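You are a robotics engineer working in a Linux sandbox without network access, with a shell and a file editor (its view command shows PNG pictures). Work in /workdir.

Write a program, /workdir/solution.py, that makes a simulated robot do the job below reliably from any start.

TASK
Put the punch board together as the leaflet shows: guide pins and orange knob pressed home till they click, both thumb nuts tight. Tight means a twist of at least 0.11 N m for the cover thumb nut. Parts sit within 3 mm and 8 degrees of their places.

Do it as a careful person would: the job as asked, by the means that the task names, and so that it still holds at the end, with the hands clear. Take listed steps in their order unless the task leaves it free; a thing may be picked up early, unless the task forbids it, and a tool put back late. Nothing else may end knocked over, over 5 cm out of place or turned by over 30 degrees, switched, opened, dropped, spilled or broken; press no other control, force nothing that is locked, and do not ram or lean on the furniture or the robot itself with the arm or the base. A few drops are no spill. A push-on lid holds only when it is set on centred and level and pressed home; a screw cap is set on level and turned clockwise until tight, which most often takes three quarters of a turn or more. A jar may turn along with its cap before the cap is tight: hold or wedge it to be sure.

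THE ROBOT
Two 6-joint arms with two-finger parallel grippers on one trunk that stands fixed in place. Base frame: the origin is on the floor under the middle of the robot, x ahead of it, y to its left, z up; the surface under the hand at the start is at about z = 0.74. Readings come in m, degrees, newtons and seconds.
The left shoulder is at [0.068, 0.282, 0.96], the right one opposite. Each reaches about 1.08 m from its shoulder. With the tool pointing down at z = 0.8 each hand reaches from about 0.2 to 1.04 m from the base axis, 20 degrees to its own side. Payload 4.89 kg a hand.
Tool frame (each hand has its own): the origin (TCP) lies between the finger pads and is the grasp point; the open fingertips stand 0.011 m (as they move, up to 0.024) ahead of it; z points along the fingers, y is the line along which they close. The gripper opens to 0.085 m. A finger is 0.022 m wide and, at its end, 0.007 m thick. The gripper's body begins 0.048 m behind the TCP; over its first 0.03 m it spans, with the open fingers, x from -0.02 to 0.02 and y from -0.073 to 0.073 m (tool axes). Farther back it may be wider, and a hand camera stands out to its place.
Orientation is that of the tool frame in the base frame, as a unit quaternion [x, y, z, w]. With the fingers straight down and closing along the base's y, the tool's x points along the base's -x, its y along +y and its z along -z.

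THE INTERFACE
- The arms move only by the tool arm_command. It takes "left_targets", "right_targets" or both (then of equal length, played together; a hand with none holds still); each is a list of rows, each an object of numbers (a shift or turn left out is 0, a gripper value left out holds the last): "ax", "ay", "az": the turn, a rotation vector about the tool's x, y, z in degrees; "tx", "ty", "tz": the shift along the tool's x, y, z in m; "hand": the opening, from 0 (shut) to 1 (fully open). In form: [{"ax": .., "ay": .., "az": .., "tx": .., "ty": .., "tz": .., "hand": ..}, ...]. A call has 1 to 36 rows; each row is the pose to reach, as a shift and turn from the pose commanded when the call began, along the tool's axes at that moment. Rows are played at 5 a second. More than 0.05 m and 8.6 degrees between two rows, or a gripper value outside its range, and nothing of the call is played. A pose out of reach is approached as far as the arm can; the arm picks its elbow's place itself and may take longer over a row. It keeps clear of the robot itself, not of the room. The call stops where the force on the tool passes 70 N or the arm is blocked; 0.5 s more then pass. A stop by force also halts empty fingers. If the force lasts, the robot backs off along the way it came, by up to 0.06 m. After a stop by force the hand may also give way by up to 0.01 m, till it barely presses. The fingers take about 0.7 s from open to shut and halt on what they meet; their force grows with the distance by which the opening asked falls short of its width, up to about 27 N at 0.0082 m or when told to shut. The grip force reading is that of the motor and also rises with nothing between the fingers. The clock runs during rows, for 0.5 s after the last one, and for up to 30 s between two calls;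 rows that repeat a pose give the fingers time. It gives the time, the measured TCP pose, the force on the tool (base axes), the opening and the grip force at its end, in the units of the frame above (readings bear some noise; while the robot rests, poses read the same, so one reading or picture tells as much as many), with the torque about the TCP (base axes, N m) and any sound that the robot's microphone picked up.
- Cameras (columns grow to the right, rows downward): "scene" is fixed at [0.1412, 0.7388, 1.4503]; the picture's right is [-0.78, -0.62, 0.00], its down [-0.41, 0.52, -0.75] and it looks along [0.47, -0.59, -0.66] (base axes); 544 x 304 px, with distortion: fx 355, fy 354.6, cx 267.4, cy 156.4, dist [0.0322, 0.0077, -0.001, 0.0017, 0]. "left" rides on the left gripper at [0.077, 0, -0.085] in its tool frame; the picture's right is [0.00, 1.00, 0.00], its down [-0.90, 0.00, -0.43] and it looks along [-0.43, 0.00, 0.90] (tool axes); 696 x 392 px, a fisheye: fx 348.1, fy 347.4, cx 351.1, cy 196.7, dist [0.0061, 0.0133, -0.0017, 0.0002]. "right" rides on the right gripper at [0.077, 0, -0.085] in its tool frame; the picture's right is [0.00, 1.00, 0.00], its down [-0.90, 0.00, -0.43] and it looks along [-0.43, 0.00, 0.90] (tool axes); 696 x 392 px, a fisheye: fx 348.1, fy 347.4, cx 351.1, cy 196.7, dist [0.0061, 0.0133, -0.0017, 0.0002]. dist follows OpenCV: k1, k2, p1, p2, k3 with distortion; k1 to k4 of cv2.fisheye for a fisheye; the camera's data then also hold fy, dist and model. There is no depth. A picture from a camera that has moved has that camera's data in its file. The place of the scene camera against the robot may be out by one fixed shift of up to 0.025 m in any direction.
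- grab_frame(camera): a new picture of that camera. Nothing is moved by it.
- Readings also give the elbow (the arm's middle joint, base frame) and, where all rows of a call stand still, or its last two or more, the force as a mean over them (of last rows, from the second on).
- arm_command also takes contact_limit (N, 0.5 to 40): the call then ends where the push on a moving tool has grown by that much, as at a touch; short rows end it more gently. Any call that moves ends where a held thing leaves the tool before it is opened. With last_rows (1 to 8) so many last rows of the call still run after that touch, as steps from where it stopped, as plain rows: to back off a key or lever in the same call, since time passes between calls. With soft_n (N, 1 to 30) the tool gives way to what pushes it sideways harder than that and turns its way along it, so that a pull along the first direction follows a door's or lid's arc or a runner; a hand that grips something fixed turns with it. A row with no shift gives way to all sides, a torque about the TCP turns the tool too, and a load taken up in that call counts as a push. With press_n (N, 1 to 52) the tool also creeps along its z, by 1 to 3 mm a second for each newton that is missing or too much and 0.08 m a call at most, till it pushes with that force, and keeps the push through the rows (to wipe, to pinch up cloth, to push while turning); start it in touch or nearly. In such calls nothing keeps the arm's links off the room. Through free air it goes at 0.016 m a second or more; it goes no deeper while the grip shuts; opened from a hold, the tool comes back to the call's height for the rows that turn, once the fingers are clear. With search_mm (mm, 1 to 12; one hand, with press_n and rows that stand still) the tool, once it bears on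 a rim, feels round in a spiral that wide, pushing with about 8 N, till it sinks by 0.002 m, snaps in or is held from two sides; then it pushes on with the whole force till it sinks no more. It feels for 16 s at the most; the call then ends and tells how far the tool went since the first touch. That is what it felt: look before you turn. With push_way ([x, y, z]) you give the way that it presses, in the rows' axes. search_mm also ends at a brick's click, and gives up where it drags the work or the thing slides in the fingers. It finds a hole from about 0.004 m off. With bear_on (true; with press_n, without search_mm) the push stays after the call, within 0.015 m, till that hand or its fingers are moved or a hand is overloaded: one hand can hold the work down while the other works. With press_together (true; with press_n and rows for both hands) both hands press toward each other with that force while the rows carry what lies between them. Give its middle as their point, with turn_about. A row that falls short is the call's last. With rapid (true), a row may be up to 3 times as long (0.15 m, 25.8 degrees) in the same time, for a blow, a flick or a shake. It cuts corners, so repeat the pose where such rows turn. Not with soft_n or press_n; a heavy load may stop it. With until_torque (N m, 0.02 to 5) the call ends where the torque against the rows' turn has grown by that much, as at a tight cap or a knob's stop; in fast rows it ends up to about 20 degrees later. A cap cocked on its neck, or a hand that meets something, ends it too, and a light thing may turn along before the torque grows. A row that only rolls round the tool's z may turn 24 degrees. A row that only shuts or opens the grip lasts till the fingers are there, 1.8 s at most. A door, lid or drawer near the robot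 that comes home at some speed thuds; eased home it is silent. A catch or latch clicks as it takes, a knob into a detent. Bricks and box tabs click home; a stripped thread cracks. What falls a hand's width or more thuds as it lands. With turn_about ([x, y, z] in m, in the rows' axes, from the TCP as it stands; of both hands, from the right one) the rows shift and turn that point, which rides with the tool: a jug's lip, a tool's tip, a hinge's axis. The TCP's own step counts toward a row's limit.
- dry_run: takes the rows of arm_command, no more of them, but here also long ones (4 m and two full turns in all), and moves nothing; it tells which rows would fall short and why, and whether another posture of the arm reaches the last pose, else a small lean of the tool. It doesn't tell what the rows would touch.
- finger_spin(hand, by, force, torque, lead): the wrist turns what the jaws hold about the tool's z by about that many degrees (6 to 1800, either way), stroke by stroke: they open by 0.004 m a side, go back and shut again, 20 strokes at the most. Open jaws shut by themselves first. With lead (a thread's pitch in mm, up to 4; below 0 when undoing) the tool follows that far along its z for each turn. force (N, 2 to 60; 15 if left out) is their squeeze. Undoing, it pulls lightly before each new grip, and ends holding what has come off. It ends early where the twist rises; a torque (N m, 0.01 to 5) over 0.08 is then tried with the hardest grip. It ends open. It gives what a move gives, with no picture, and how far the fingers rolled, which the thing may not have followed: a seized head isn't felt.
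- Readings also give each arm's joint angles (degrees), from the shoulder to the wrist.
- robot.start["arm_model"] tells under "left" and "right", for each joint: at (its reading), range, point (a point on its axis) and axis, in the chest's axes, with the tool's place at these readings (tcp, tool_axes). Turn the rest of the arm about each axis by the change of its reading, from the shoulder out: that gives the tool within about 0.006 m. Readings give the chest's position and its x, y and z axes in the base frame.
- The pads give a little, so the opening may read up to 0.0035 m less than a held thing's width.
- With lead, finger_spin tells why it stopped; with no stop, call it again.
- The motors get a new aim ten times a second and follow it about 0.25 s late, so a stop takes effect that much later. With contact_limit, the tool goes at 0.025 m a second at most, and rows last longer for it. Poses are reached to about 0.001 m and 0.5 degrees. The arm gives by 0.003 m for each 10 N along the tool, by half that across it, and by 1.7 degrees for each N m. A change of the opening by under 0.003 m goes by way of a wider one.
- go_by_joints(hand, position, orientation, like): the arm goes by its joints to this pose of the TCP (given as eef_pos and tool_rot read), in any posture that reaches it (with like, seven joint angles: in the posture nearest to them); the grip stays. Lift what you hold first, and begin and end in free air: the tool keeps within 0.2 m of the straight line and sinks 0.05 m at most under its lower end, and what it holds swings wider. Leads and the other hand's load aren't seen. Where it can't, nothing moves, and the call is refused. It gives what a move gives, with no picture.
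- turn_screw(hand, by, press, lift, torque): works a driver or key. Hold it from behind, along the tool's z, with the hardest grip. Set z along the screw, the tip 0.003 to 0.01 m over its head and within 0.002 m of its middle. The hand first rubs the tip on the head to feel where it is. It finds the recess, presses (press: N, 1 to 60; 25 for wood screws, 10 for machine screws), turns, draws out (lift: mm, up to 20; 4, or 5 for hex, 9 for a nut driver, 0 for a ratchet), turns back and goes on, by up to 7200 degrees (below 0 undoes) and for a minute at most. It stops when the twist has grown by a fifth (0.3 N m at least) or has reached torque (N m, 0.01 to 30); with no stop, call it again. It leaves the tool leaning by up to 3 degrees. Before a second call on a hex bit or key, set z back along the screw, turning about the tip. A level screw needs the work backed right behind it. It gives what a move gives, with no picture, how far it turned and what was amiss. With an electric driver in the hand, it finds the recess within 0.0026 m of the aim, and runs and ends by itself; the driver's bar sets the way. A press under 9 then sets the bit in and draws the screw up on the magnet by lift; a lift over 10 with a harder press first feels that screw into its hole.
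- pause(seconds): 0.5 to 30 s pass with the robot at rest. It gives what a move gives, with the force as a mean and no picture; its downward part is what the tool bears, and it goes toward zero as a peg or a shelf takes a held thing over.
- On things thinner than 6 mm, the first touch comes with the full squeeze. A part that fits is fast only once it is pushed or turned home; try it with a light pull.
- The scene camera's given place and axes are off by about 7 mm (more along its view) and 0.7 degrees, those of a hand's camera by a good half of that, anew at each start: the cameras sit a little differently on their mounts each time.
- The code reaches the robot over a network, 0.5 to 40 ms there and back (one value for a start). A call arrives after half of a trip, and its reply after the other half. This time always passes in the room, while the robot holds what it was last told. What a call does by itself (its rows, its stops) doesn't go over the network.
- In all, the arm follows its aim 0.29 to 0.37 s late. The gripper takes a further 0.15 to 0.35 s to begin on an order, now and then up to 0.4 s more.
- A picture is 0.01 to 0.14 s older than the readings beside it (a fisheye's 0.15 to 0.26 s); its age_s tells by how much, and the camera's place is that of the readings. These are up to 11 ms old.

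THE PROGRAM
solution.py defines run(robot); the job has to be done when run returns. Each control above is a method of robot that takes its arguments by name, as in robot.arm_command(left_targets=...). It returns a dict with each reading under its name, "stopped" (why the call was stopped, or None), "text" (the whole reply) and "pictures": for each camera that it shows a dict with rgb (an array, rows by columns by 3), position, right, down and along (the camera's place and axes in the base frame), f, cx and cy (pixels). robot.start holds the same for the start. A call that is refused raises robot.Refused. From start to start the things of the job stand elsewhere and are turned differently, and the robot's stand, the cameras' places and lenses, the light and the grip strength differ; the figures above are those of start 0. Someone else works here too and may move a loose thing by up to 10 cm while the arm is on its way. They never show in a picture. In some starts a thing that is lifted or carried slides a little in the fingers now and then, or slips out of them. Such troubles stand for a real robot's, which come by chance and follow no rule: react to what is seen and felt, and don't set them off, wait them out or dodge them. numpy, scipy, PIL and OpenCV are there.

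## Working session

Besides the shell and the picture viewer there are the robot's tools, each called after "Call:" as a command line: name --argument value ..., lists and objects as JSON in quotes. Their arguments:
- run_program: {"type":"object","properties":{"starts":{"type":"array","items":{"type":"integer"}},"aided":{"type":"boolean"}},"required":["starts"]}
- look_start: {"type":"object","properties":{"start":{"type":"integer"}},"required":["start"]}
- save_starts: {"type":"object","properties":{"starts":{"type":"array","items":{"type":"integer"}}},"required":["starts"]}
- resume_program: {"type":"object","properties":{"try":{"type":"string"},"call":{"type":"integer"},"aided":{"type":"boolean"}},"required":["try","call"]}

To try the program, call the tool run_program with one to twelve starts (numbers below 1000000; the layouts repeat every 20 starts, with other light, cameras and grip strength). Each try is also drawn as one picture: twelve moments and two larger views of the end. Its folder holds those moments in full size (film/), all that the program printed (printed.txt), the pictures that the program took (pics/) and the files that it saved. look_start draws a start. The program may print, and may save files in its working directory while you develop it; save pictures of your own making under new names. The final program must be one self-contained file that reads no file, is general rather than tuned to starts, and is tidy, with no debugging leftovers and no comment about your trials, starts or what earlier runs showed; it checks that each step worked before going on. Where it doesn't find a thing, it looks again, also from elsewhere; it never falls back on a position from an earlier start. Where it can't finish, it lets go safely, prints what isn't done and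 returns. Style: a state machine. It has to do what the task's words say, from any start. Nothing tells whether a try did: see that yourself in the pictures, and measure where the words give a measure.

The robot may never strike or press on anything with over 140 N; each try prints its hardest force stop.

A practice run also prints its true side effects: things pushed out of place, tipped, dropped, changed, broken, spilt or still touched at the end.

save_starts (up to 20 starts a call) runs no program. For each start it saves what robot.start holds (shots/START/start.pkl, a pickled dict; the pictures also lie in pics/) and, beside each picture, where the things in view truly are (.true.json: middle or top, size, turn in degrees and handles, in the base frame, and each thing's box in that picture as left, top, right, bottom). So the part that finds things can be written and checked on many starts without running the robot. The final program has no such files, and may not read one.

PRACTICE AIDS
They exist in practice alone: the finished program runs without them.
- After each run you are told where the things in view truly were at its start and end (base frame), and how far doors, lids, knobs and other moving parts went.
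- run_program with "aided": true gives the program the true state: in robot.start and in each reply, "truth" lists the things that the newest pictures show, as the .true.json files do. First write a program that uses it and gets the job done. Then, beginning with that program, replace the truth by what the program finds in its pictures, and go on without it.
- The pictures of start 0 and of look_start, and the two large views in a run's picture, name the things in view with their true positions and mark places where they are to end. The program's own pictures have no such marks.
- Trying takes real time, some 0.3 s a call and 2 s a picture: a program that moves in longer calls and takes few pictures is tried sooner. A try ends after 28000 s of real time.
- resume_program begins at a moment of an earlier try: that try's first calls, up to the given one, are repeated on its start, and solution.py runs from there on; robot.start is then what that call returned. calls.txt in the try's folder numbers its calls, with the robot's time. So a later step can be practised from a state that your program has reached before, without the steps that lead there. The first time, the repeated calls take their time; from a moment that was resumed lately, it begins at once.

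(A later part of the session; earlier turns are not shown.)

```bash
cd /workdir && wc -l src/*.py && cat src/i_job.py
```

```text
  269 src/a_geometry.py
  116 src/b_shapes.py
  124 src/c_fit.py
   99 src/c_relief.py
  137 src/d_arm.py
  158 src/e_parts.py
  124 src/f_cell.py
  201 src/g_find.py
  124 src/h_plan.py
  478 src/i_job.py
 1830 total
# ---------------------------------------------------------------- the job, as a state machine

TWIST = 0.15
PITCH = 0.8
PATIENCE = {"survey": 4, "search": 8, "locate": 24, "pick": 12, "carry": 24, "insert": 10, "push": 3,
            "tighten": 12, "loosen": 2, "check": 10, "inspect": 3}


class Stuck(Exception):
    """The job can't go on."""


class Job(Planner):
    """Each state is a method that returns the next state."""

    def __init__(self, robot):
        super().__init__(robot)
        self.part, self.way, self.views = self.parts[0], None, []
        self.visits = Counter()
        self.spin = self.as_seen = self.last_seen = None
        self.troubles = []

    # -------- helpers

    def enter(self, state):
        """Runs a state, unless it has come up too often for this part."""
        name = state.__name__
        self.visits[name] += 1
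        if self.visits[name] > PATIENCE.get(name, 30):
            raise Stuck(f"'{name}' didn't lead on")
        return state()

    def over_seat(self, height):
        """The tool pose that holds the part so far above its seat."""
        return self.seat_of(self.part) @ shift(*self.part.aside, height) @ self.spin @ inv(self.part.in_hand)

    def height(self):
        """How far the held part is above its seat."""
        return self.part.arm.tool[2, 3] - self.over_seat(0)[2, 3]

    def see_hold(self, view, guess):
        """Where the held part seems to be in the hand, and how well the view shows it there."""
        spreads = (0.01, 0.3, 0.01, 0.01, 0.01, 0.01) if self.part.round else (1.5, 0.3, 2, 0.5, 5, 0.5)
        pose, score = fit(self.part.shape, view.tool @ guess, [view], spreads, NEAR,
                          self.around(self.part, view.tool[:3, 3]), view.tool @ shift(z=15))
        return inv(view.tool) @ pose, score

    def follow_slide(self, view):
        """Takes account of how the held part has slid in the fingers. One view can't tell a round part's tilt."""
        part, down = self.part, unit(-view.tool[2, :3] * (1, 0, 1))
        slides = product(np.arange(-8, 8.1, 0.5), [0]) if part.round else product((0, 3, 6, 10), (0, 12, -12))
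        sights = [(*self.see_hold(view, shift(*by * down) @ about((0, 0, 15), turn(y=tilt)) @ self.as_seen), by, tilt)
                  for by, tilt in slides]
        seen, score, by, _ = max(sights, key=lambda s: s[1] + 0.07 * (abs(s[2]) < 1.2 and not s[3]))
        moved = apply(seen, part.shape.middle) - apply(self.as_seen, part.shape.middle)
        slid = score > 0.33 and (np.linalg.norm(moved) > 1.2 or gap(seen, self.as_seen)[1] > 1 + 35 / part.shape.radius)
        log('slide', slid, moved, turn_of(seen @ inv(self.as_seen)), score, 'w', part.arm.width, 'expect', apply(view.tool @ part.in_hand, part.shape.middle), devtruth(part, view.tool))  #DEV
        if slid:
            part.in_hand, self.as_seen = seen @ inv(self.as_seen) @ part.in_hand, seen
        part.pose = view.tool @ part.in_hand

    def centre(self):
        """Brings the held part back over the middle of its seat, so that it neither binds nor leans."""
        self.follow_base([self.part.arm.view()])
        self.part.arm.feel(self.over_seat(self.height() + 0.3), 0.5, 3)

    def let_go(self):
        arm = self.part.arm
        if arm.holding:
            self.part.pose = arm.tool @ self.part.in_hand
        self.held, arm.holding = None, False
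        arm.grip(max(self.way.width, arm.width) + 8)

    @staticmethod
    def rise(arm):
        """Takes the hand up and away from the work."""
        arm.move(arm.drawn_in(shift(z=16) @ arm.aim), step=5, rest=0)
        arm.move(arm.drawn_in(shift(z=65) @ arm.aim), step=20, rest=0)

    def on_seat(self, part, views):
        """The part's pose on or near its seat, and how well the views show it there."""
        seat = self.seat_of(part)
        tilt = min(4, part.shape.radius / 7)
        guesses = [seat @ shift(x, y, z) @ turn(x=lean) for z in {0, part.proud / 2, part.proud} for lean in (0, 4)
                   for x, y in ((0, 0), (1.5, 0), (-1.5, 0), (0, 1.5), (0, -1.5))]
        return best_fit(part.shape, guesses, views, (1.5, 1.5, 2, tilt, tilt, 2), NEAR, self.around(part, seat[:3, 3]))

    def off_seat(self, part, pose):
        """How far the part's middle is beside and above its place, and by how much the part is turned."""
        seat = self.seat_of(part)
        x, y, z = apply(pose, part.shape.middle) - apply(seat, part.shape.middle)
        turned = angle(pose[:3, 2], seat[:3, 2]) if part.round else gap(pose, seat)[1]
        return np.hypot(x, y), z, min(turned, 180 - turned) if part.reversible else turned

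    def sits(self, part, pose, height):
        beside, above, turned = self.off_seat(part, pose)
        return beside < 2.8 and above < height + 2.5 and turned < 7

    # -------- states: finding

    def survey(self):
        """Looks at the whole table."""
        self.views = self.sweep((0, 100, -70, 40)[self.visits["survey"] - 1])
        if self.base.pose is None:
            return self.tune_cameras
        return self.take_stock if self.follow_base(self.views) else self.survey

    def tune_cameras(self):
        """Calibrates both hand cameras on the base."""
        guesses = self.guess_base(self.views)
        if not guesses:
            return self.survey
        self.base.pose = guesses[0]
        self.find_leaflet(self.views)
        for arm in reversed(self.arms):
            own = [view for view in self.views if view.side == arm.side]
            for stance in ((300, 0, -12), (250, 0, 0, 22), (240, -70), (270, -130),
                           (250, 0, 20), (250, 0, 0, -22), (270, 70), (240, 130)):
                own += self.look(arm, apply(self.base.pose, (0, 15, 10)), *stance)
            showing = [view for view in own if Trace(view, self.base.shape, self.base.pose).share > 0.5]
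            pose, mount, score = calibrate(self.base.shape, self.base.pose, showing, arm.mount)
            log(arm.side, len(showing), pose, mount, score)  #DEV
            if score < 0.55:
                self.base.pose = None
                return self.survey
            self.base.pose, arm.mount = pose, mount
            for view in own:
                view.correct(mount)
            self.views = [view for view in self.views if view.side != arm.side] + own
        self.find_leaflet(self.views)
        return self.take_stock

    def take_stock(self):
        """Finds the boards and the loose parts."""
        self.find_boards(self.views)
        self.find_parts([part for part in self.parts if not part.done], self.views)
        missing = any(thing.pose is None for thing in (self.part, *self.boards))
        return self.survey if missing else self.locate

    def search(self):
        """Looks round the place where the part was last seen."""
        part, centre, yaw = self.part, shift(*self.last_seen[:2], TABLE), 50 * self.visits["search"]
        arm = self.nearer_arm(self.last_seen)
        part.pose, self.views = None, self.look(arm, centre[:3, 3], 220, 0)
        for way in range(yaw, yaw + 360, 72):
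            self.views += self.look(arm, apply(centre @ turn(z=way), (85, 0, 0)), 220, 0)
        if np.linalg.norm(self.last_seen - self.base.middle) < 200:
            self.follow_base(self.views)
        self.find_parts([part], self.views, self.last_seen[:2] - 200, self.last_seen[:2] + 200, 0.7)
        if part.pose is not None:
            return self.locate
        by_seat = np.linalg.norm((self.last_seen - self.seat_of(part)[:3, 3])[:2]) < 20
        return self.check if by_seat and self.visits["search"] % 2 else self.survey

    def locate(self):
        """Measures the part's pose from near by, and from more sides if it is small or doesn't lie flat."""
        part, views = self.part, []
        if part.pose is None:
            return self.survey
        self.last_seen = part.middle
        for yaw in ((0, 80), (40, -50), (-80, 15))[(self.visits["locate"] - 1) % 3]:
            views += self.mask_known(self.look_over(part.middle, 175 + 0.6 * part.shape.radius, yaw), part)
            pose, score, flat = self.measure(part, views)
            if score < 0.3 or flat and score > 0.55 and not isinstance(part, Spring):
                break
        if score < GLIMPSED:
            part.not_at.append(part.middle)
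            return self.search
        part.pose = pose
        log('located', part.pose, part.middle, flat, devtruth(part, part.pose))  #DEV
        return self.check if self.sits(part, pose, part.proud) and self.visits["check"] < 4 else self.pick

    # -------- states: moving a part

    def pick(self):
        """Plans the grasp, makes sure that the part is still there, and brings the open fingers round it."""
        part, way = self.part, self.plan_to_seat(self.part)
        self.spin = way.arm and inv(self.seat_of(part)) @ way.target
        if way.cost > 6:
            staged = self.plan_to_table(part)
            if staged.cost + 3 + 5 * self.visits["lay_down"] < way.cost:
                way, self.spin = staged, None
        if not way.arm:
            return self.locate
        self.way, part.arm, arm, tool = way, way.arm, way.arm, way.source @ way.hold
        self.tried.append(tool)
        log('plan', self.spin is not None, way.cost, arm.side, 'hold', way.hold, 'pick', tool, 'put', way.target @ way.hold, way.opening, way.slack)  #DEV

        up = unit(tool[2, :3] * (1, 0, 1))
        clear = apply(part.pose, part.shape.skin)[:, 2].max() + 8 - apply(tool, (0, 0, 24))[2]
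        self.travel(arm, arm.drawn_in(shift(z=45) @ tool @ shift(*up * clear)), way.opening)
        arm.move(arm.drawn_in(tool @ shift(*up * clear)), step=12, rest=2)
        pose, score = fit(part.shape, part.pose, [arm.view()], (1, 1, 0.3, 1, 1, 2), NEAR, self.around(part, part.middle))
        log('hover', pose, score, gap(pose, part.pose)[0])  #DEV
        if score < 0.28 or gap(pose, part.pose)[0] > 2:
            self.rise(arm)
            return self.locate
        if arm.feel(tool, 3) and gap(tool, arm.tool)[0] > 2.5:
            self.rise(arm)
            return self.survey if self.visits["pick"] % 3 == 0 else self.locate
        if isinstance(part, Pin) and abs(part.pose[2, 2]) < 0.5:
            arm.feel(tool @ shift(*up * -3), 0.7, 2)
        log('down', inv(tool) @ arm.tool, arm.force)  #DEV
        return self.grasp

    def grasp(self):
        """Shuts the fingers, checks the width of what they hold, and lifts it."""
        part, way, arm = self.part, self.way, self.way.arm
        arm.grip(0)
        log('gripped', arm.width, arm.force)  #DEV
        if abs(arm.width - way.width + 0.5) > min(3, 1.5 + way.width / 20):
            part.not_at += [part.middle] * int(arm.width < 2.5)
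            arm.grip(way.opening)
            self.rise(arm)
            return self.locate
        x, _, z = (inv(arm.tool) @ way.source)[:3, 3]
        part.in_hand = placed(inv(way.hold), (x, inv(way.hold)[1, 3], z))
        self.held, arm.holding, arm.clicked = part, True, False
        self.as_seen = part.in_hand if part.round else self.see_hold(arm.view(), part.in_hand)[0]
        if arm.feel(arm.aim @ shift(*unit(arm.tool[2, :3] * (1, 0, 1)) * 13), 3, 12):
            self.let_go()
            self.rise(arm)
            return self.locate
        return self.lay_down if self.spin is None else self.carry

    def lay_down(self):
        """Sets the part down where it can be taken anew."""
        part, arm = self.part, self.part.arm
        self.convey(arm, shift(z=16) @ self.way.target @ inv(part.in_hand))
        self.follow_slide(arm.view())
        tool = self.way.target @ inv(part.in_hand)
        if not arm.feel(shift(z=7) @ tool, 5):
            arm.feel(shift(z=-4) @ tool, 1, 2)
        log('laid', (arm.tool - tool)[:3, 3], arm.force)  #DEV
        self.let_go()
        self.rise(arm)
        return self.finish if self.troubles else self.locate

    def carry(self):
        """Brings the part over its seat, and looks whether the part and the base are still where they were."""
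        part, arm = self.part, self.part.arm
        self.convey(arm, self.over_seat(max(part.stroke + 12, TABLE + 40 - self.seat_of(part)[2, 3])))
        view = arm.view()
        self.follow_slide(view)
        if not self.follow_base([view]) and not self.follow_base(self.look_over(self.base.middle, 320, 0, arm)):
            return self.put_aside
        tool, nut = self.over_seat(self.way.slack), isinstance(part, Nut)
        if not arm.reaches(tool, -25 if nut else -3):
            return self.put_aside
        astray = gap(arm.tool, arm.drawn_in(placed(tool, (*tool[:2, 3], arm.tool[2, 3]))))[0] > 8
        return self.carry if astray else self.insert

    def put_aside(self):
        """Chooses a place on the table for a part that can't go on its seat as it is held."""
        part, arm = self.part, self.part.arm
        spot, back = shift(*self.free_spot(part)), inv(part.in_hand)
        options = [(10 * rank + min(99, self.strain(arm, target @ back, 30)), target)
                   for rank, rest in enumerate(part.rests + part.fallen) for yaw in range(0, 360, 30)
                   for target in part.equals(spot @ turn(z=yaw) @ part.resting(rest))]
        self.way = self.way._replace(target=min(options, key=lambda option: option[0])[1])
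        return self.lay_down

    def insert(self):
        """Lowers the part by touch. If it catches on the way, the hand feels round for the way in."""
        part, arm, slack = self.part, self.part.arm, self.way.slack
        deep_enough = max(part.proud, part.slack / 2, slack) + 1.8
        if not arm.feel(self.over_seat(part.stroke + 6), 5):
            if not arm.feel(self.over_seat(max(part.stroke - 5, slack)), 1):
                arm.feel(self.over_seat(slack or -3), 1.5)
        log('home', self.height(), (arm.tool - self.over_seat(0))[:2, 3], arm.force)  #DEV
        if self.height() > deep_enough:
            self.follow_slide(arm.view())
            arm.feel(self.over_seat(min(slack or -3, self.height())), 1, 6)
            log('again', self.height(), (arm.tool - self.over_seat(0))[:2, 3], arm.force)  #DEV
        if self.height() > deep_enough:
            arm.press(9 if part.snaps else 7, search_mm=4 + 2 * (self.visits["insert"] % 3 == 2))
            if part.wobbly:
                self.centre()
                arm.feel(self.over_seat(min(slack or -3, self.height())), 1)
            elif self.height() > slack:
                arm.feel(shift(z=-4) @ arm.aim, 1)
            log('searched', self.height(), (arm.tool - self.over_seat(0))[:2, 3], arm.force)  #DEV
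        if self.height() > deep_enough + (3 if isinstance(part, Knob) else 0.7) and not arm.clicked:
            return self.withdraw
        if part.snaps:
            return self.snap
        return {Nut: self.tighten, Cover: self.settle}.get(type(part), self.release)

    def withdraw(self):
        """Lifts a part that didn't go in, to try again; every third time with a new hold."""
        part, arm = self.part, self.part.arm
        arm.move(arm.drawn_in(shift(z=part.stroke + 8 - self.height()) @ arm.aim), step=4)
        return self.carry if self.visits["withdraw"] % 3 else self.put_aside

    def settle(self):
        """Slides the cover forward against the studs, since the punch's stem hangs forward of its hole.

        If no hand could stand upright over a stud, the base is first drawn a little nearer by the cover.
        """
        arm = self.part.arm
        tools = [self.seat_of(nut) @ shift(z=75) @ DOWN for nut in self.parts if isinstance(nut, Nut)]
        pull = max((min(((other.drawn_in(tool) - tool)[:3, 3] for other in self.arms), key=np.linalg.norm)
                    for tool in tools), key=np.linalg.norm)
        if pull.any():
            pull = unit(pull) * min(np.linalg.norm(pull) + 4, 38)
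            log('pull', pull)  #DEV
            arm.feel(shift(*pull + 2 * unit(pull)) @ arm.aim, 2, 20)
            self.move_base(shift(*pull) @ self.base.pose)
            self.centre()
        arm.feel(shift(*-1.7 * self.base.pose[:3, 1]) @ arm.aim, 0.5, 8)
        return self.release

    def release(self):
        self.let_go()
        self.rise(self.part.arm)
        return self.check

    # -------- states: making a part fast

    def snap(self):
        """Presses the held part home, with no more force than the fingers' hold bears."""
        part, arm = self.part, self.part.arm
        for force in (12, 15):
            if not arm.clicked:
                arm.press(force)
                log('snap', self.height(), (arm.tool - self.over_seat(0))[:2, 3], arm.force, arm.clicked)  #DEV
        part.clicked = arm.clicked
        if part.clicked and part.wobbly:
            part.aside = (0, 0)
            self.centre()
        if not part.clicked and self.visits["snap"] % 2:
            self.follow_slide(arm.view())
            if self.height() > 2:
                return self.withdraw
        return self.release

    def come_down(self, tool, opening, leans):
        """Brings a hand from above to just short of a pose at the part, or of one that is as good."""
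        arm, tool = self.plan_from_above(self.part, tool, opening, leans)
        if not arm:
            raise Stuck("no hand has room there")
        self.part.arm, arm.clicked = arm, False
        self.travel(arm, arm.drawn_in(shift(z=60) @ tool), opening)
        arm.feel(shift(z=6) @ tool, 5)
        return arm, tool

    def push(self):
        """Presses with a shut finger on top of a part that hasn't clicked yet."""
        part = self.part
        top = shift(*apply(part.pose, (0, 0, part.shape.skin[:, 2].max())))
        arm, tool = self.come_down(top @ DOWN @ shift(0, 3.5 * isinstance(part, Pin), -fingertips(0)), 0, (0, -8, -18))
        arm.feel(shift(z=-8) @ tool, 1, 3)
        log('touch', (arm.tool - tool)[:3, 3], arm.tool[:3, 3])  #DEV
        for force in (16, 24, 32, 40):
            if not arm.clicked:
                arm.press(force)
        part.fast, part.clicked = True, arm.clicked
        self.rise(arm)
        return self.check

    def tighten(self):
        """Spins the nut down its stud till it bears the twist."""
        part, arm = self.part, self.part.arm
        self.held, arm.holding, part.pose = None, False, self.seat_of(part)
        reply = arm.note(self.robot.finger_spin(hand=arm.side, by=1080, force=15, torque=TWIST, lead=PITCH))
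        log('spin', self.height(), (arm.tool - self.over_seat(0))[:2, 3], reply['stopped'], reply.get('fingers rolled'), reply.get('strokes'))  #DEV
        part.fast = "torque asked for" in str(reply["stopped"])
        if not part.fast and self.visits["tighten"] % 4:
            x, y, z = apply(part.pose, (0, 0, fingertips(22) + 4))
            upright = swing(arm.tool[:3, 2], -UP) @ arm.tool
            arm.feel(placed(upright, (x, y, max(z, arm.tool[2, 3]))), 2)
            return self.tighten
        self.rise(arm)
        return self.check

    def loosen(self):
        """Turns a nut back that hasn't run down its stud, so that it can start afresh."""
        middle = shift(*self.seat_of(self.part)[:2, 3], self.part.pose[2, 3] + fingertips(22) + 4)
        arm, tool = self.come_down(middle @ DOWN, 32, (0,))
        arm.feel(tool, 2)
        arm.note(self.robot.finger_spin(hand=arm.side, by=-180, force=30, lead=-PITCH))
        return self.tighten

    # -------- states: checking and ending

    def check(self):
        """Looks whether the part sits on its seat, if need be from other sides too."""
        part, views = self.part, []
        part.pose = self.seat_of(part)
        self.last_seen = part.middle
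        for yaw in ((0, 80), (-70, 40))[(self.visits["check"] - 1) % 2]:
            views += self.look_over((part.middle + apply(self.base.pose, (0, 40, 30))) / 2, 200, yaw, part.arm)
            self.follow_base(views)
            pose, score = self.on_seat(part, views)
            log('   seat', part.name, inv(self.base.pose) @ pose, score, np.array(self.off_seat(part, pose)), part.fast, devtruth(part, pose))  #DEV
            if score > (0.35 if part.fast else 0.46) and self.sits(part, pose, part.proud):
                part.pose = pose
                break
        else:
            part.fast = False
            if not part.clicked:
                return self.search
        if part.proud and not part.clicked and not (part.fast and self.sits(part, pose, 0)):
            return self.push if part.snaps else self.loosen
        part.done, self.views = True, views
        return self.next_part

    def next_part(self):
        """Turns to the next part, and measures what it goes on. The knob must meet both the hole and the stem."""
        self.visits, self.tried = Counter(inspect=self.visits["inspect"]), []
        if all(part.done for part in self.parts):
            return self.inspect
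        self.part = next(part for part in self.parts if not part.done)
        host = self.part.host
        if host:
            guesses = (self.on_seat(host, self.views)[0], self.seat_of(host))
            host.pose = best_fit(host.shape, guesses, self.views, LEVEL, NEAR, self.around(host, host.middle))[0]
            log('   host', host.name, inv(self.base.pose) @ host.pose, devtruth(host, host.pose))  #DEV
        if isinstance(self.part, Knob):
            ends = [apply(self.on_seat(part, self.views)[0], part.knob_at) for part in self.parts if part.knob_at]
            self.part.aside = apply(inv(self.seat_of(self.part)), ends).mean(0)[:2]
            log('   stem, hole', *apply(inv(self.seat_of(self.part)), ends))  #DEV
        return self.locate

    def recover(self):
        """The part has slipped out of the hand."""
        self.part.pose = self.part.arm.tool @ self.part.in_hand
        self.held, self.part.arm.holding, self.last_seen = None, False, self.part.middle
        self.part.clicked = self.part.arm.clicked
        self.rise(self.part.arm)
        return self.check if self.off_seat(self.part, self.part.pose)[0] < 6 else self.search

    def inspect(self):
        """Looks whether all that shows of the finished board is still in its place."""
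        middle = apply(self.base.pose, (0, 50, 30))
        self.views = [view for yaw in (-45, 45) for view in self.look_over(middle, 270, yaw)]
        self.follow_base(self.views)
        for part in self.parts:
            if isinstance(part, (Fence, Cover, Stylus)):
                pose, score = self.on_seat(part, self.views)
                part.done = score > 0.3 and self.off_seat(part, pose)[0] < 4
                log('   final', part.name, score, np.array(self.off_seat(part, pose)))  #DEV
        return self.finish if all(part.done for part in self.parts) else self.next_part

    def give_up(self):
        """Sets down what the hand still holds; if that goes wrong too, opens the hand where it is."""
        if self.held and len(self.troubles) == 1:
            return self.put_aside
        if self.held:
            self.let_go()
        return self.finish if len(self.troubles) < 3 else None

    def finish(self):
        """Takes the hands clear."""
        for arm in self.arms:
            self.travel(arm, arm.home, 85)


def run(robot):
    robot = devwrap(robot)  #DEV
    cv2.setNumThreads(1)
    job = Job(robot)
    state = job.survey
    state = devresume(job, state)  #DEV
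    while state:
        devstate(job, state)  #DEV
        try:
            state = job.enter(state)
        except Dropped:
            print(f"The {job.part.name} slipped out of the hand.")
            state = job.recover
        except (Stuck, robot.Refused) as trouble:
            job.troubles.append(f"{job.part.name}: {trouble}")
            state = job.give_up
        except Exception: devsave(job); raise  #DEV
    devsave(job)  #DEV
    missing = [part.name for part in job.parts if not part.done]
    print(f"Not done: {', '.join(missing)} ({job.troubles[0]})." if missing else "The punch board is put together.")
```

```bash
cd /workdir && cat src/g_find.py src/h_plan.py
```

```text
# ---------------------------------------------------------------- finding things

LEVEL = (5, 5, 0.01, 0.01, 0.01, 5)
LOOSE = (5, 5, 5, 12, 12, 12)
NEAR = (4, 2.5, 1.5)
GLIMPSED, SEEN = 0.41, 0.48


def best_views(views, point, count):
    """The views that show a point from nearest and most from above."""
    showing = [view for view in views if view.shows(view.project(point), 15)]
    return sorted(showing, key=lambda view: np.square(view.eye - point).sum() / (view.eye - point)[2])[:count]


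def tint(shape, pose, views):
    """A shape's colour against the table's: the logs of red / green, of green / blue and of the brightness."""
    inside = apply(pose, np.vstack([k * c + (1 - k) * c.mean(0) for c in shape.corners for k in (0.35, 0.7)]))
    colours = [np.zeros(3)]
    for view in views:
        pixels = view.project(inside)
        colours.append(np.log((sample(view.rgb, pixels[None])[0][view.shows(pixels)] + 8) / (view.grey + 8)))
    red, green, blue = np.vstack(colours).mean(0)
    return np.array([red - green, green - blue, green])


class Finder(Cell):
    """Finds the things in views of the table."""

    def guess_base(self, views):
        return Relief(views, (400, -400), (1100, 400), 3).search(self.base.shape, UPRIGHT, 3)

    def follow_base(self, views):
        """Moves the base and what is built on it to where the views show it. Tells whether they do."""
        hiding = [part for part in self.parts if part.pose is not None]
        views = best_views(views, self.base.middle, 6) or views
        pose, score = fit(self.base.shape, self.base.pose, views, LEVEL, others=hiding)
        if score < 0.66:
            anew = best_fit(self.base.shape, self.guess_base(views), views, LEVEL, others=hiding)
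            pose, score = anew if anew[1] > score + 0.1 else (pose, score)
        log('base', pose, score)  #DEV
        if score > SEEN:
            self.move_base(pose)
        return score > SEEN

    def move_base(self, pose):
        for part in self.parts:
            if part.done:
                part.pose = pose @ inv(self.base.pose) @ part.pose
        self.base.pose = pose

    def find_leaflet(self, views):
        shape, (x, y) = self.leaflet.shape, self.base.pose[:2, 3]
        relief, fits = Relief(views, (x + 80, y - 300), (x + 400, y + 300), 4), [(None, 0.3)]
        for guess in relief.search(shape, shift(z=5) @ turn(z=-90) @ turn(x=60), 3, 80):
            near = best_views(views, guess[:3, 3], 6)
            pose = fit(shape, guess, near, LEVEL)[0]
            fits.append(best_fit(shape, [pose @ shift(x=x) for x in range(-96, 97, 8)], near, LEVEL, (8, 4, 2)))
        self.leaflet.pose = max(fits, key=lambda f: f[1])[0]
        log('leaflet', *max(fits, key=lambda f: f[1]))  #DEV

    def find_boards(self, views):
        guesses = Relief(views, (400, -700), (1100, 700), 4).search(board_shape(), UPRIGHT, 3, 180)
        for board in self.boards:
            fits = [best_fit(board.shape, (pose, pose @ turn(z=180)), best_views(views, pose[:3, 3], 6), LEVEL)
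                    for pose in guesses]
            log(board.name, *[x for f in fits for x in f])  #DEV
            board.pose = max([(board.pose, 0.55), *fits], key=lambda f: f[1])[0]

    def mask_known(self, views, *but):
        """Marks the leaflet and the edges of the other known things in the views."""
        known = self.things(self.leaflet, *but)
        for view in views:
            for thing in known:
                trace, stroke = Trace(view, thing.shape, thing.pose, known), thing.shape.stroke
                view.explain(apply(thing.pose, trace.points), stroke * trace.tangents @ thing.pose[:3, :3].T)
            if self.leaflet.pose is not None:
                view.mask(self.leaflet.shape, self.leaflet.pose, 1)
        return views

    def lies_free(self, part, pose, terrain):
        """Whether the part could lie there: on something, and not within something."""
        middle, skin = apply(pose, [part.shape.middle]), apply(pose, part.shape.skin)
        larger = [thing for thing in self.things(part) if thing.shape.radius >= part.shape.radius or not thing.done]
        return (skin[:, 2].min() > TABLE - 7 and terrain.clearance(skin) < 12 and
                all(thing.shape.distances(apply(inv(thing.pose), middle)).min() > 1.5 for thing in larger))

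    def around(self, part, point, distance=90):
        """The things that may hide a part."""
        return [thing for thing in self.things(part, self.leaflet)
                if thing.shape.distances(apply(inv(thing.pose), [point])).min() < distance]

    def credit(self, part, pose, score, views):
        """A fit's score; less if the part hardly shows, lies sunk in something or is of another colour."""
        colour, others = tint(part.shape, pose, views), self.around(part, apply(pose, part.shape.middle), 40)
        shown = sum(Trace(view, part.shape, pose, others).share for view in views) / max(1, 0.45 * len(views))
        sunk = max([0] + [-1 - thing.shape.distances(apply(inv(thing.pose) @ pose, part.shape.skin)).min()
                          for thing in others if abs(pose[2, 2]) < 0.96])
        log('   rec', part.name, pose, score, colour, shown, sunk, part.doubts(pose))  #DEV
        if np.all((part.tints[0] < colour) & (colour < part.tints[1])):
            return score * min(1, shown) - 0.03 * sunk - 0.06 * part.doubts(pose)
        return 0.0

    def recognise(self, part, pose, views):
        """The pose near this one that fits the views best, and how far it can be believed."""
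        middle = apply(pose, part.shape.middle)
        others = self.around(part, middle, 40)

        def best_of(*guesses):
            return best_fit(part.shape, guesses, views, LOOSE, others=others)

        pose, score = best_of(pose, *(part.turned(pose, by) for by in part.doubles))
        if score > 0.25:
            steps = np.vstack([np.diag([0, 0, 4, 14, 14, 0])[2:5] * way for way in (1, -1)])
            pose, score = best_of(pose, *(about(middle, nudge(step)) @ pose for step in steps))
            pose, score = best_of(pose, *(part.turned(pose, by) for by in part.doubles))
        return pose, self.credit(part, pose, score, views)

    def free_stands(self, part):
        """The poses that the part would have in the stands that are made for it and hold no other."""
        poses = [board.pose @ shift(x, y, 6)
                 for board, stands, kind in zip(self.boards, (PIN_STANDS, [STYLUS_STAND]), (Pin, Stylus))
                 for x, y, *_ in stands if isinstance(part, kind) and board.pose is not None]
        return [pose for pose in poses if all(gap(pose, other.pose)[0] > 10 for other in self.things(part))]

    def fit_in_stand(self, part, stand, views):
        return fit(part.shape, stand, views, (1, 1, 0.3, 1, 1, 1), NEAR, self.around(part, stand[:3, 3], 40), stand)

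    def find_in_stand(self, part, views):
        for stand in self.free_stands(part):
            pose, score = self.fit_in_stand(part, stand, best_views(views, apply(stand, part.shape.middle), 5))
            log('   stand', part.name, pose, score)  #DEV
            if score > 0.3 + 0.1 * part.doubts(pose):
                return pose
        return None

    def find_lying(self, part, views, relief, enough, leaning):
        """The part's best pose anywhere. Less usual ways to lie are tried till the fit is good enough."""
        best, best_score, terrain = None, SEEN, self.terrain(part, 2)
        for rests, count in ((part.rests, 10), (part.fallen, 5), (leaning, 4 if part.round else 1)):
            fits = []
            for rest in rests:
                span = 0 if part.round and rest is UPRIGHT else 360
                guesses = relief.search(part.shape, part.resting(rest), 60, span)
                for pose in islice((p for p in guesses if self.lies_free(part, shift(z=4) @ p, terrain)), count):
                    near = best_views(views, apply(pose, part.shape.middle), 4)
                    fits.append((*fit(part.shape, pose, near, LOOSE), near))
            for pose, score, near in sorted(fits, key=lambda f: -f[1])[:6]:
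                if score > best_score - 0.15:
                    pose, score = self.recognise(part, pose, near)
                    if score > best_score and self.lies_free(part, pose, terrain):
                        best, best_score = pose, score
            if best_score > enough:
                break
        log('found', part.name, best, best_score)  #DEV
        return best

    def find_parts(self, parts, views, low=(0, -780), high=(1180, 780), enough=0.58):
        """Looks for the parts on a patch of the table; most thoroughly for the first of them."""
        for part in parts:
            part.pose = None
        front = min(thing.pose[0, 3] for thing in self.things(self.leaflet, *self.parts)) - 230
        relief = Relief(self.mask_known(views), (max(low[0], front), low[1]), high, 1.5, self.things(self.leaflet))
        for part in parts:
            part.pose = self.find_in_stand(part, views)
        for part in sorted(parts, key=lambda part: -part.shape.radius):
            if part.pose is None:
                part.pose = self.find_lying(part, views, relief, enough, part.leaning * (part is parts[0]))

    def laid_flat(self, part, pose, views):
        """The best fit among the poses near this one in which the part rests on level ground."""
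        middle, small = apply(pose, part.shape.middle), isinstance(part, Spring)
        spun = pose @ turn(z=heading(pose[2, :2]) - 90) if part.round else pose
        ground = np.median(self.terrain(part).under(apply(pose, part.shape.skin)))
        offsets = ((0, 0), (1.8, 0), (-0.9, 1.6), (-0.9, -1.6)) if part.round else ((0, 0),)
        guesses = []
        for rest in part.rests + part.fallen:
            up = spun[:3, :3] @ rest[2, :3]
            up = -up if part.reversible and up[2] < 0 else up
            if small or angle(up, UP) < (60 if part.round else 20):
                flat = about(middle, swing(up, UP)) @ spun
                flat = shift(z=ground - apply(flat, part.shape.skin)[:, 2].min()) @ flat
                yaws = (0,) if rest is UPRIGHT else range(0, 180, 20) if small else (0, 5, -5)
                guesses += [shift(*by) @ about(middle, turn(z=yaw)) @ flat for by in offsets for yaw in yaws]
        return best_fit(part.shape, guesses, views, LEVEL, NEAR, self.around(part, middle, 40))

    def measure(self, part, views):
        """The part's pose, how well the views show it, and whether it lies flat."""
        pose, score = self.recognise(part, part.pose, views)
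        for stand in self.free_stands(part):
            if np.linalg.norm((stand - pose)[:3] @ (*part.shape.middle, 1)) < 4:
                return self.fit_in_stand(part, stand, views)[0], score, True
        fits = [self.laid_flat(part, near, views) for near in (part.pose, pose)]
        flat, flat_score = max(fits, key=lambda f: f[1])
        skin = apply(pose, part.shape.skin)
        level = self.terrain(part, 1).under(skin).max() - self.terrain(part, -1).under(skin).min() < 1
        log('   flat', flat, flat_score, level)  #DEV
        if flat is not None and flat_score > score - (0.2 if level else 0.06):
            return flat, max(score, self.credit(part, flat, flat_score, views)), True
        return pose, score, False


# ---------------------------------------------------------------- planning a grasp

Plan = namedtuple("Plan", "cost arm source hold target slack width opening", defaults=(np.inf,) + (None,) * 7)
LEANS = (0, 4, -4, 9, -9, 15, -15, 22, -22, 30, -30, 38, -38, 45, -45, 52, -52)
ALL_LEANS = tuple(range(-165, 181, 15))


class Planner(Finder):
    """Chooses the arm and the hold that take a part from where it lies to where it is wanted."""

    def __init__(self, robot):
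        super().__init__(robot)
        self.tried = []

    def seat_of(self, part):
        return (part.host or self.base).pose @ part.seat

    @staticmethod
    def hold(grip, way, floor, lying, terrain):
        """The tool's pose on a part, as deep as the floor and the terrain under its poses allow, and its weakness."""
        x, y, low, high, _, width = grip
        tips = shift(x, y, (low + high) / 2) @ way @ shift(z=min((high - low) / 2 + 3, 16))
        corners = [(a, side * (width / 2 + out), 0) for a in (-11, 0, 11) for side in (-1, 1) for out in (2, 13)]
        tips = shift(z=max(0, floor - apply(tips, corners)[:, 2].min())) @ tips
        for pose in lying:
            up = (pose @ tips)[2, :3] * (1, 0, 1)
            tips = tips @ shift(*up * max(0, 1.6 - terrain.clearance(apply(pose @ tips, corners))) / (up @ up + 1e-6))
        touched = apply(inv(tips), [(x, y, z) for z in np.arange(low, high, 0.25)])
        bite = 0.25 * np.sum((np.abs(touched[:, 0]) < 11) & (touched[:, 2] < 0))
        return tips @ shift(z=-fingertips(width)), 25 / bite ** 2 if bite > 2.4 else np.inf

    def strain(self, arm, tool, rise):
        """How awkward it is for the arm to come down to a pose; infinite if it can't. What was tried counts worse."""
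        tilt, raised = angle(tool[:3, 2], -UP), shift(z=rise) @ tool
        if tilt > 56 or abs(tool[2, 1]) > 0.66 or not (arm.reaches(tool) and arm.reaches(raised)):
            return np.inf
        stretch, _, roll, _ = arm.posture(raised)
        tried = sum(np.all(np.less(gap(tool, other), (6, 12))) for other in self.tried)
        return (tilt / 30) ** 2 + 4 * tool[2, 1] ** 2 + (roll / 220) ** 2 + max(0, stretch - 795) / 30 + 1.5 * tried

    def squeeze(self, arm, tool, opening, part):
        """How tight it is round the hand on its way down to a pose; infinite if it would touch something."""
        room = np.concatenate([self.clearances(arm, shift(z=z) @ tool, opening, part) for z in (0, 15)])
        return 0.5 * np.exp(-room / 2).sum() if room.min() > 0.7 else np.inf

    def easiest(self, arm, options, opening, part, bound):
        """The best of some options, each a cost, a tool pose and more, once the room round the hand is counted."""
        best = (bound,)
        for cost, tool, *more in sorted(options, key=lambda option: option[0]):
            if cost >= best[0]:
                break
            cost += self.squeeze(arm, tool, opening, part)
            if cost < best[0]:
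                best = (cost, tool, *more)
        return best if len(best) > 1 else None

    def plan(self, part, targets, seated, leans, asides=(0,), plays=(14, 7)):
        """The best way to one of the targets; the hand may lean, stand aside and leave more or less play."""
        best, sources, terrain = Plan(), part.equals(part.pose), self.terrain(part, 1)
        sides = (90,) if part.round else (90, -90)
        for aside, lean, grip, side in product(asides, leans, part.grips, sides):
            way, width = turn(z=grip[4] + side) @ turn(y=lean) @ DOWN @ shift(x=aside), grip[5]
            floor = part.floor - part.slack * (abs(lean) > 25) if seated else -np.inf
            holds = [(source, *self.hold(grip, way, floor, [source] if seated else [targets[0], source], terrain))
                     for source in sources if (source @ way)[2, 2] < -0.55]
            for arm in self.arms:
                picks = [(weakness + self.strain(arm, source @ hold, 20), source @ hold, source, hold)
                         for source, hold, weakness in holds]
                for play in plays:
                    extra = abs(lean) / 100 * seated + abs(aside) / 10 + 4 / play
                    pick = self.easiest(arm, picks, width + play, part, best.cost - extra)
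                    if pick and hand_shape(round(width + 3)).distances(apply(inv(pick[3]), part.shape.skin)).min() > 0.5:
                        cost, _, source, hold = pick
                        puts = []
                        for target, slack in product(targets, {0, part.slack / 2, part.slack} if seated else {0}):
                            tool = shift(z=slack) @ target @ hold
                            puts.append((cost + extra + slack / 6 + self.strain(arm, tool, part.stroke + 5), tool, target, slack))
                        put = self.easiest(arm, puts, width + 8, part, best.cost)
                        if put:
                            best = Plan(put[0], arm, source, hold, *put[2:], width, width + play)
        return best

    def free_spot(self, part):
        """A level place with room for the part, as handy for both arms as there is."""
        middle, radius = np.mean([board.pose[:3, 3] for board in self.boards], 0), round(part.shape.radius)
        spots = np.array([middle + (x, y, 0) for x in range(-130, 130, 10) for y in range(-420, 421, 10)])
        spots[:, 2] = self.terrain(part, radius + 12).under(spots)
        level = (spots[:, 2] < self.terrain(part, -radius).under(spots) + 1) & (spots[:, 2] < TABLE + 8)
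        room = np.min([thing.shape.distances(apply(inv(thing.pose), spots + 5 * UP))[:, int(thing in self.boards):].min(1)
                       for thing in self.things(part)], 0) - radius
        far = np.max([np.linalg.norm((spots - arm.shoulder)[:, :2], axis=1) for arm in self.arms], 0)
        away = np.linalg.norm(spots - part.middle, axis=1)
        return spots[np.argmin(1000 * ~level + 8 * np.maximum(45 - room, 0) + np.maximum(far, 800) + 0.2 * away)]

    def plan_to_seat(self, part):
        return self.plan(part, part.equals(self.seat_of(part)), True, LEANS[:1] if isinstance(part, Nut) else LEANS)

    def plan_to_table(self, part):
        """A plan to lay the part down at a handy spot: the right way up, or else as near to that as can be."""
        ways = part.rests[1:] + part.fallen + tuple(inv(rest) for rest in part.fallen if isinstance(part, Fence))
        ways = sorted((rest for rest in ways if rest[2, 2] < 0.7), key=lambda rest: -rest[2, 2])
        spot = shift(*self.free_spot(part))
        for asides, plays in (((0,), (14, 7)), ((0, 8, -8, 15, -15), (9, 4))):
            for rest in (part.rests[0], *ways):
                targets = [spot @ turn(z=yaw) @ part.resting(rest) for yaw in range(0, 360, 30)]
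                if part.round and rest is not UPRIGHT:
                    targets = [target @ turn(z=90) for target in targets]
                plan = self.plan(part, targets, False, LEANS if rest[2, 2] > 0.7 else ALL_LEANS, asides, plays)
                if plan.arm:
                    return plan
        return Plan()

    def plan_from_above(self, part, tool, opening, leans):
        """The arm, and the pose turned about the part's axis or leaning a little, that is easiest to come down to."""
        best, pivot = Plan(), apply(part.pose, (0, 0, part.shape.skin[:, 2].max()))
        tools = [about(pivot, turn(z=yaw) @ turn(y=lean)) @ tool for yaw in range(0, 360, 30) for lean in leans]
        for arm in self.arms:
            options = [(self.strain(arm, tool, 10) + 0.3 * (arm is not part.arm), tool) for tool in tools]
            found = self.easiest(arm, options, opening, part, best.cost)
            if found:
                best = Plan(found[0], arm, target=found[1])
        return best.arm, best.target
```

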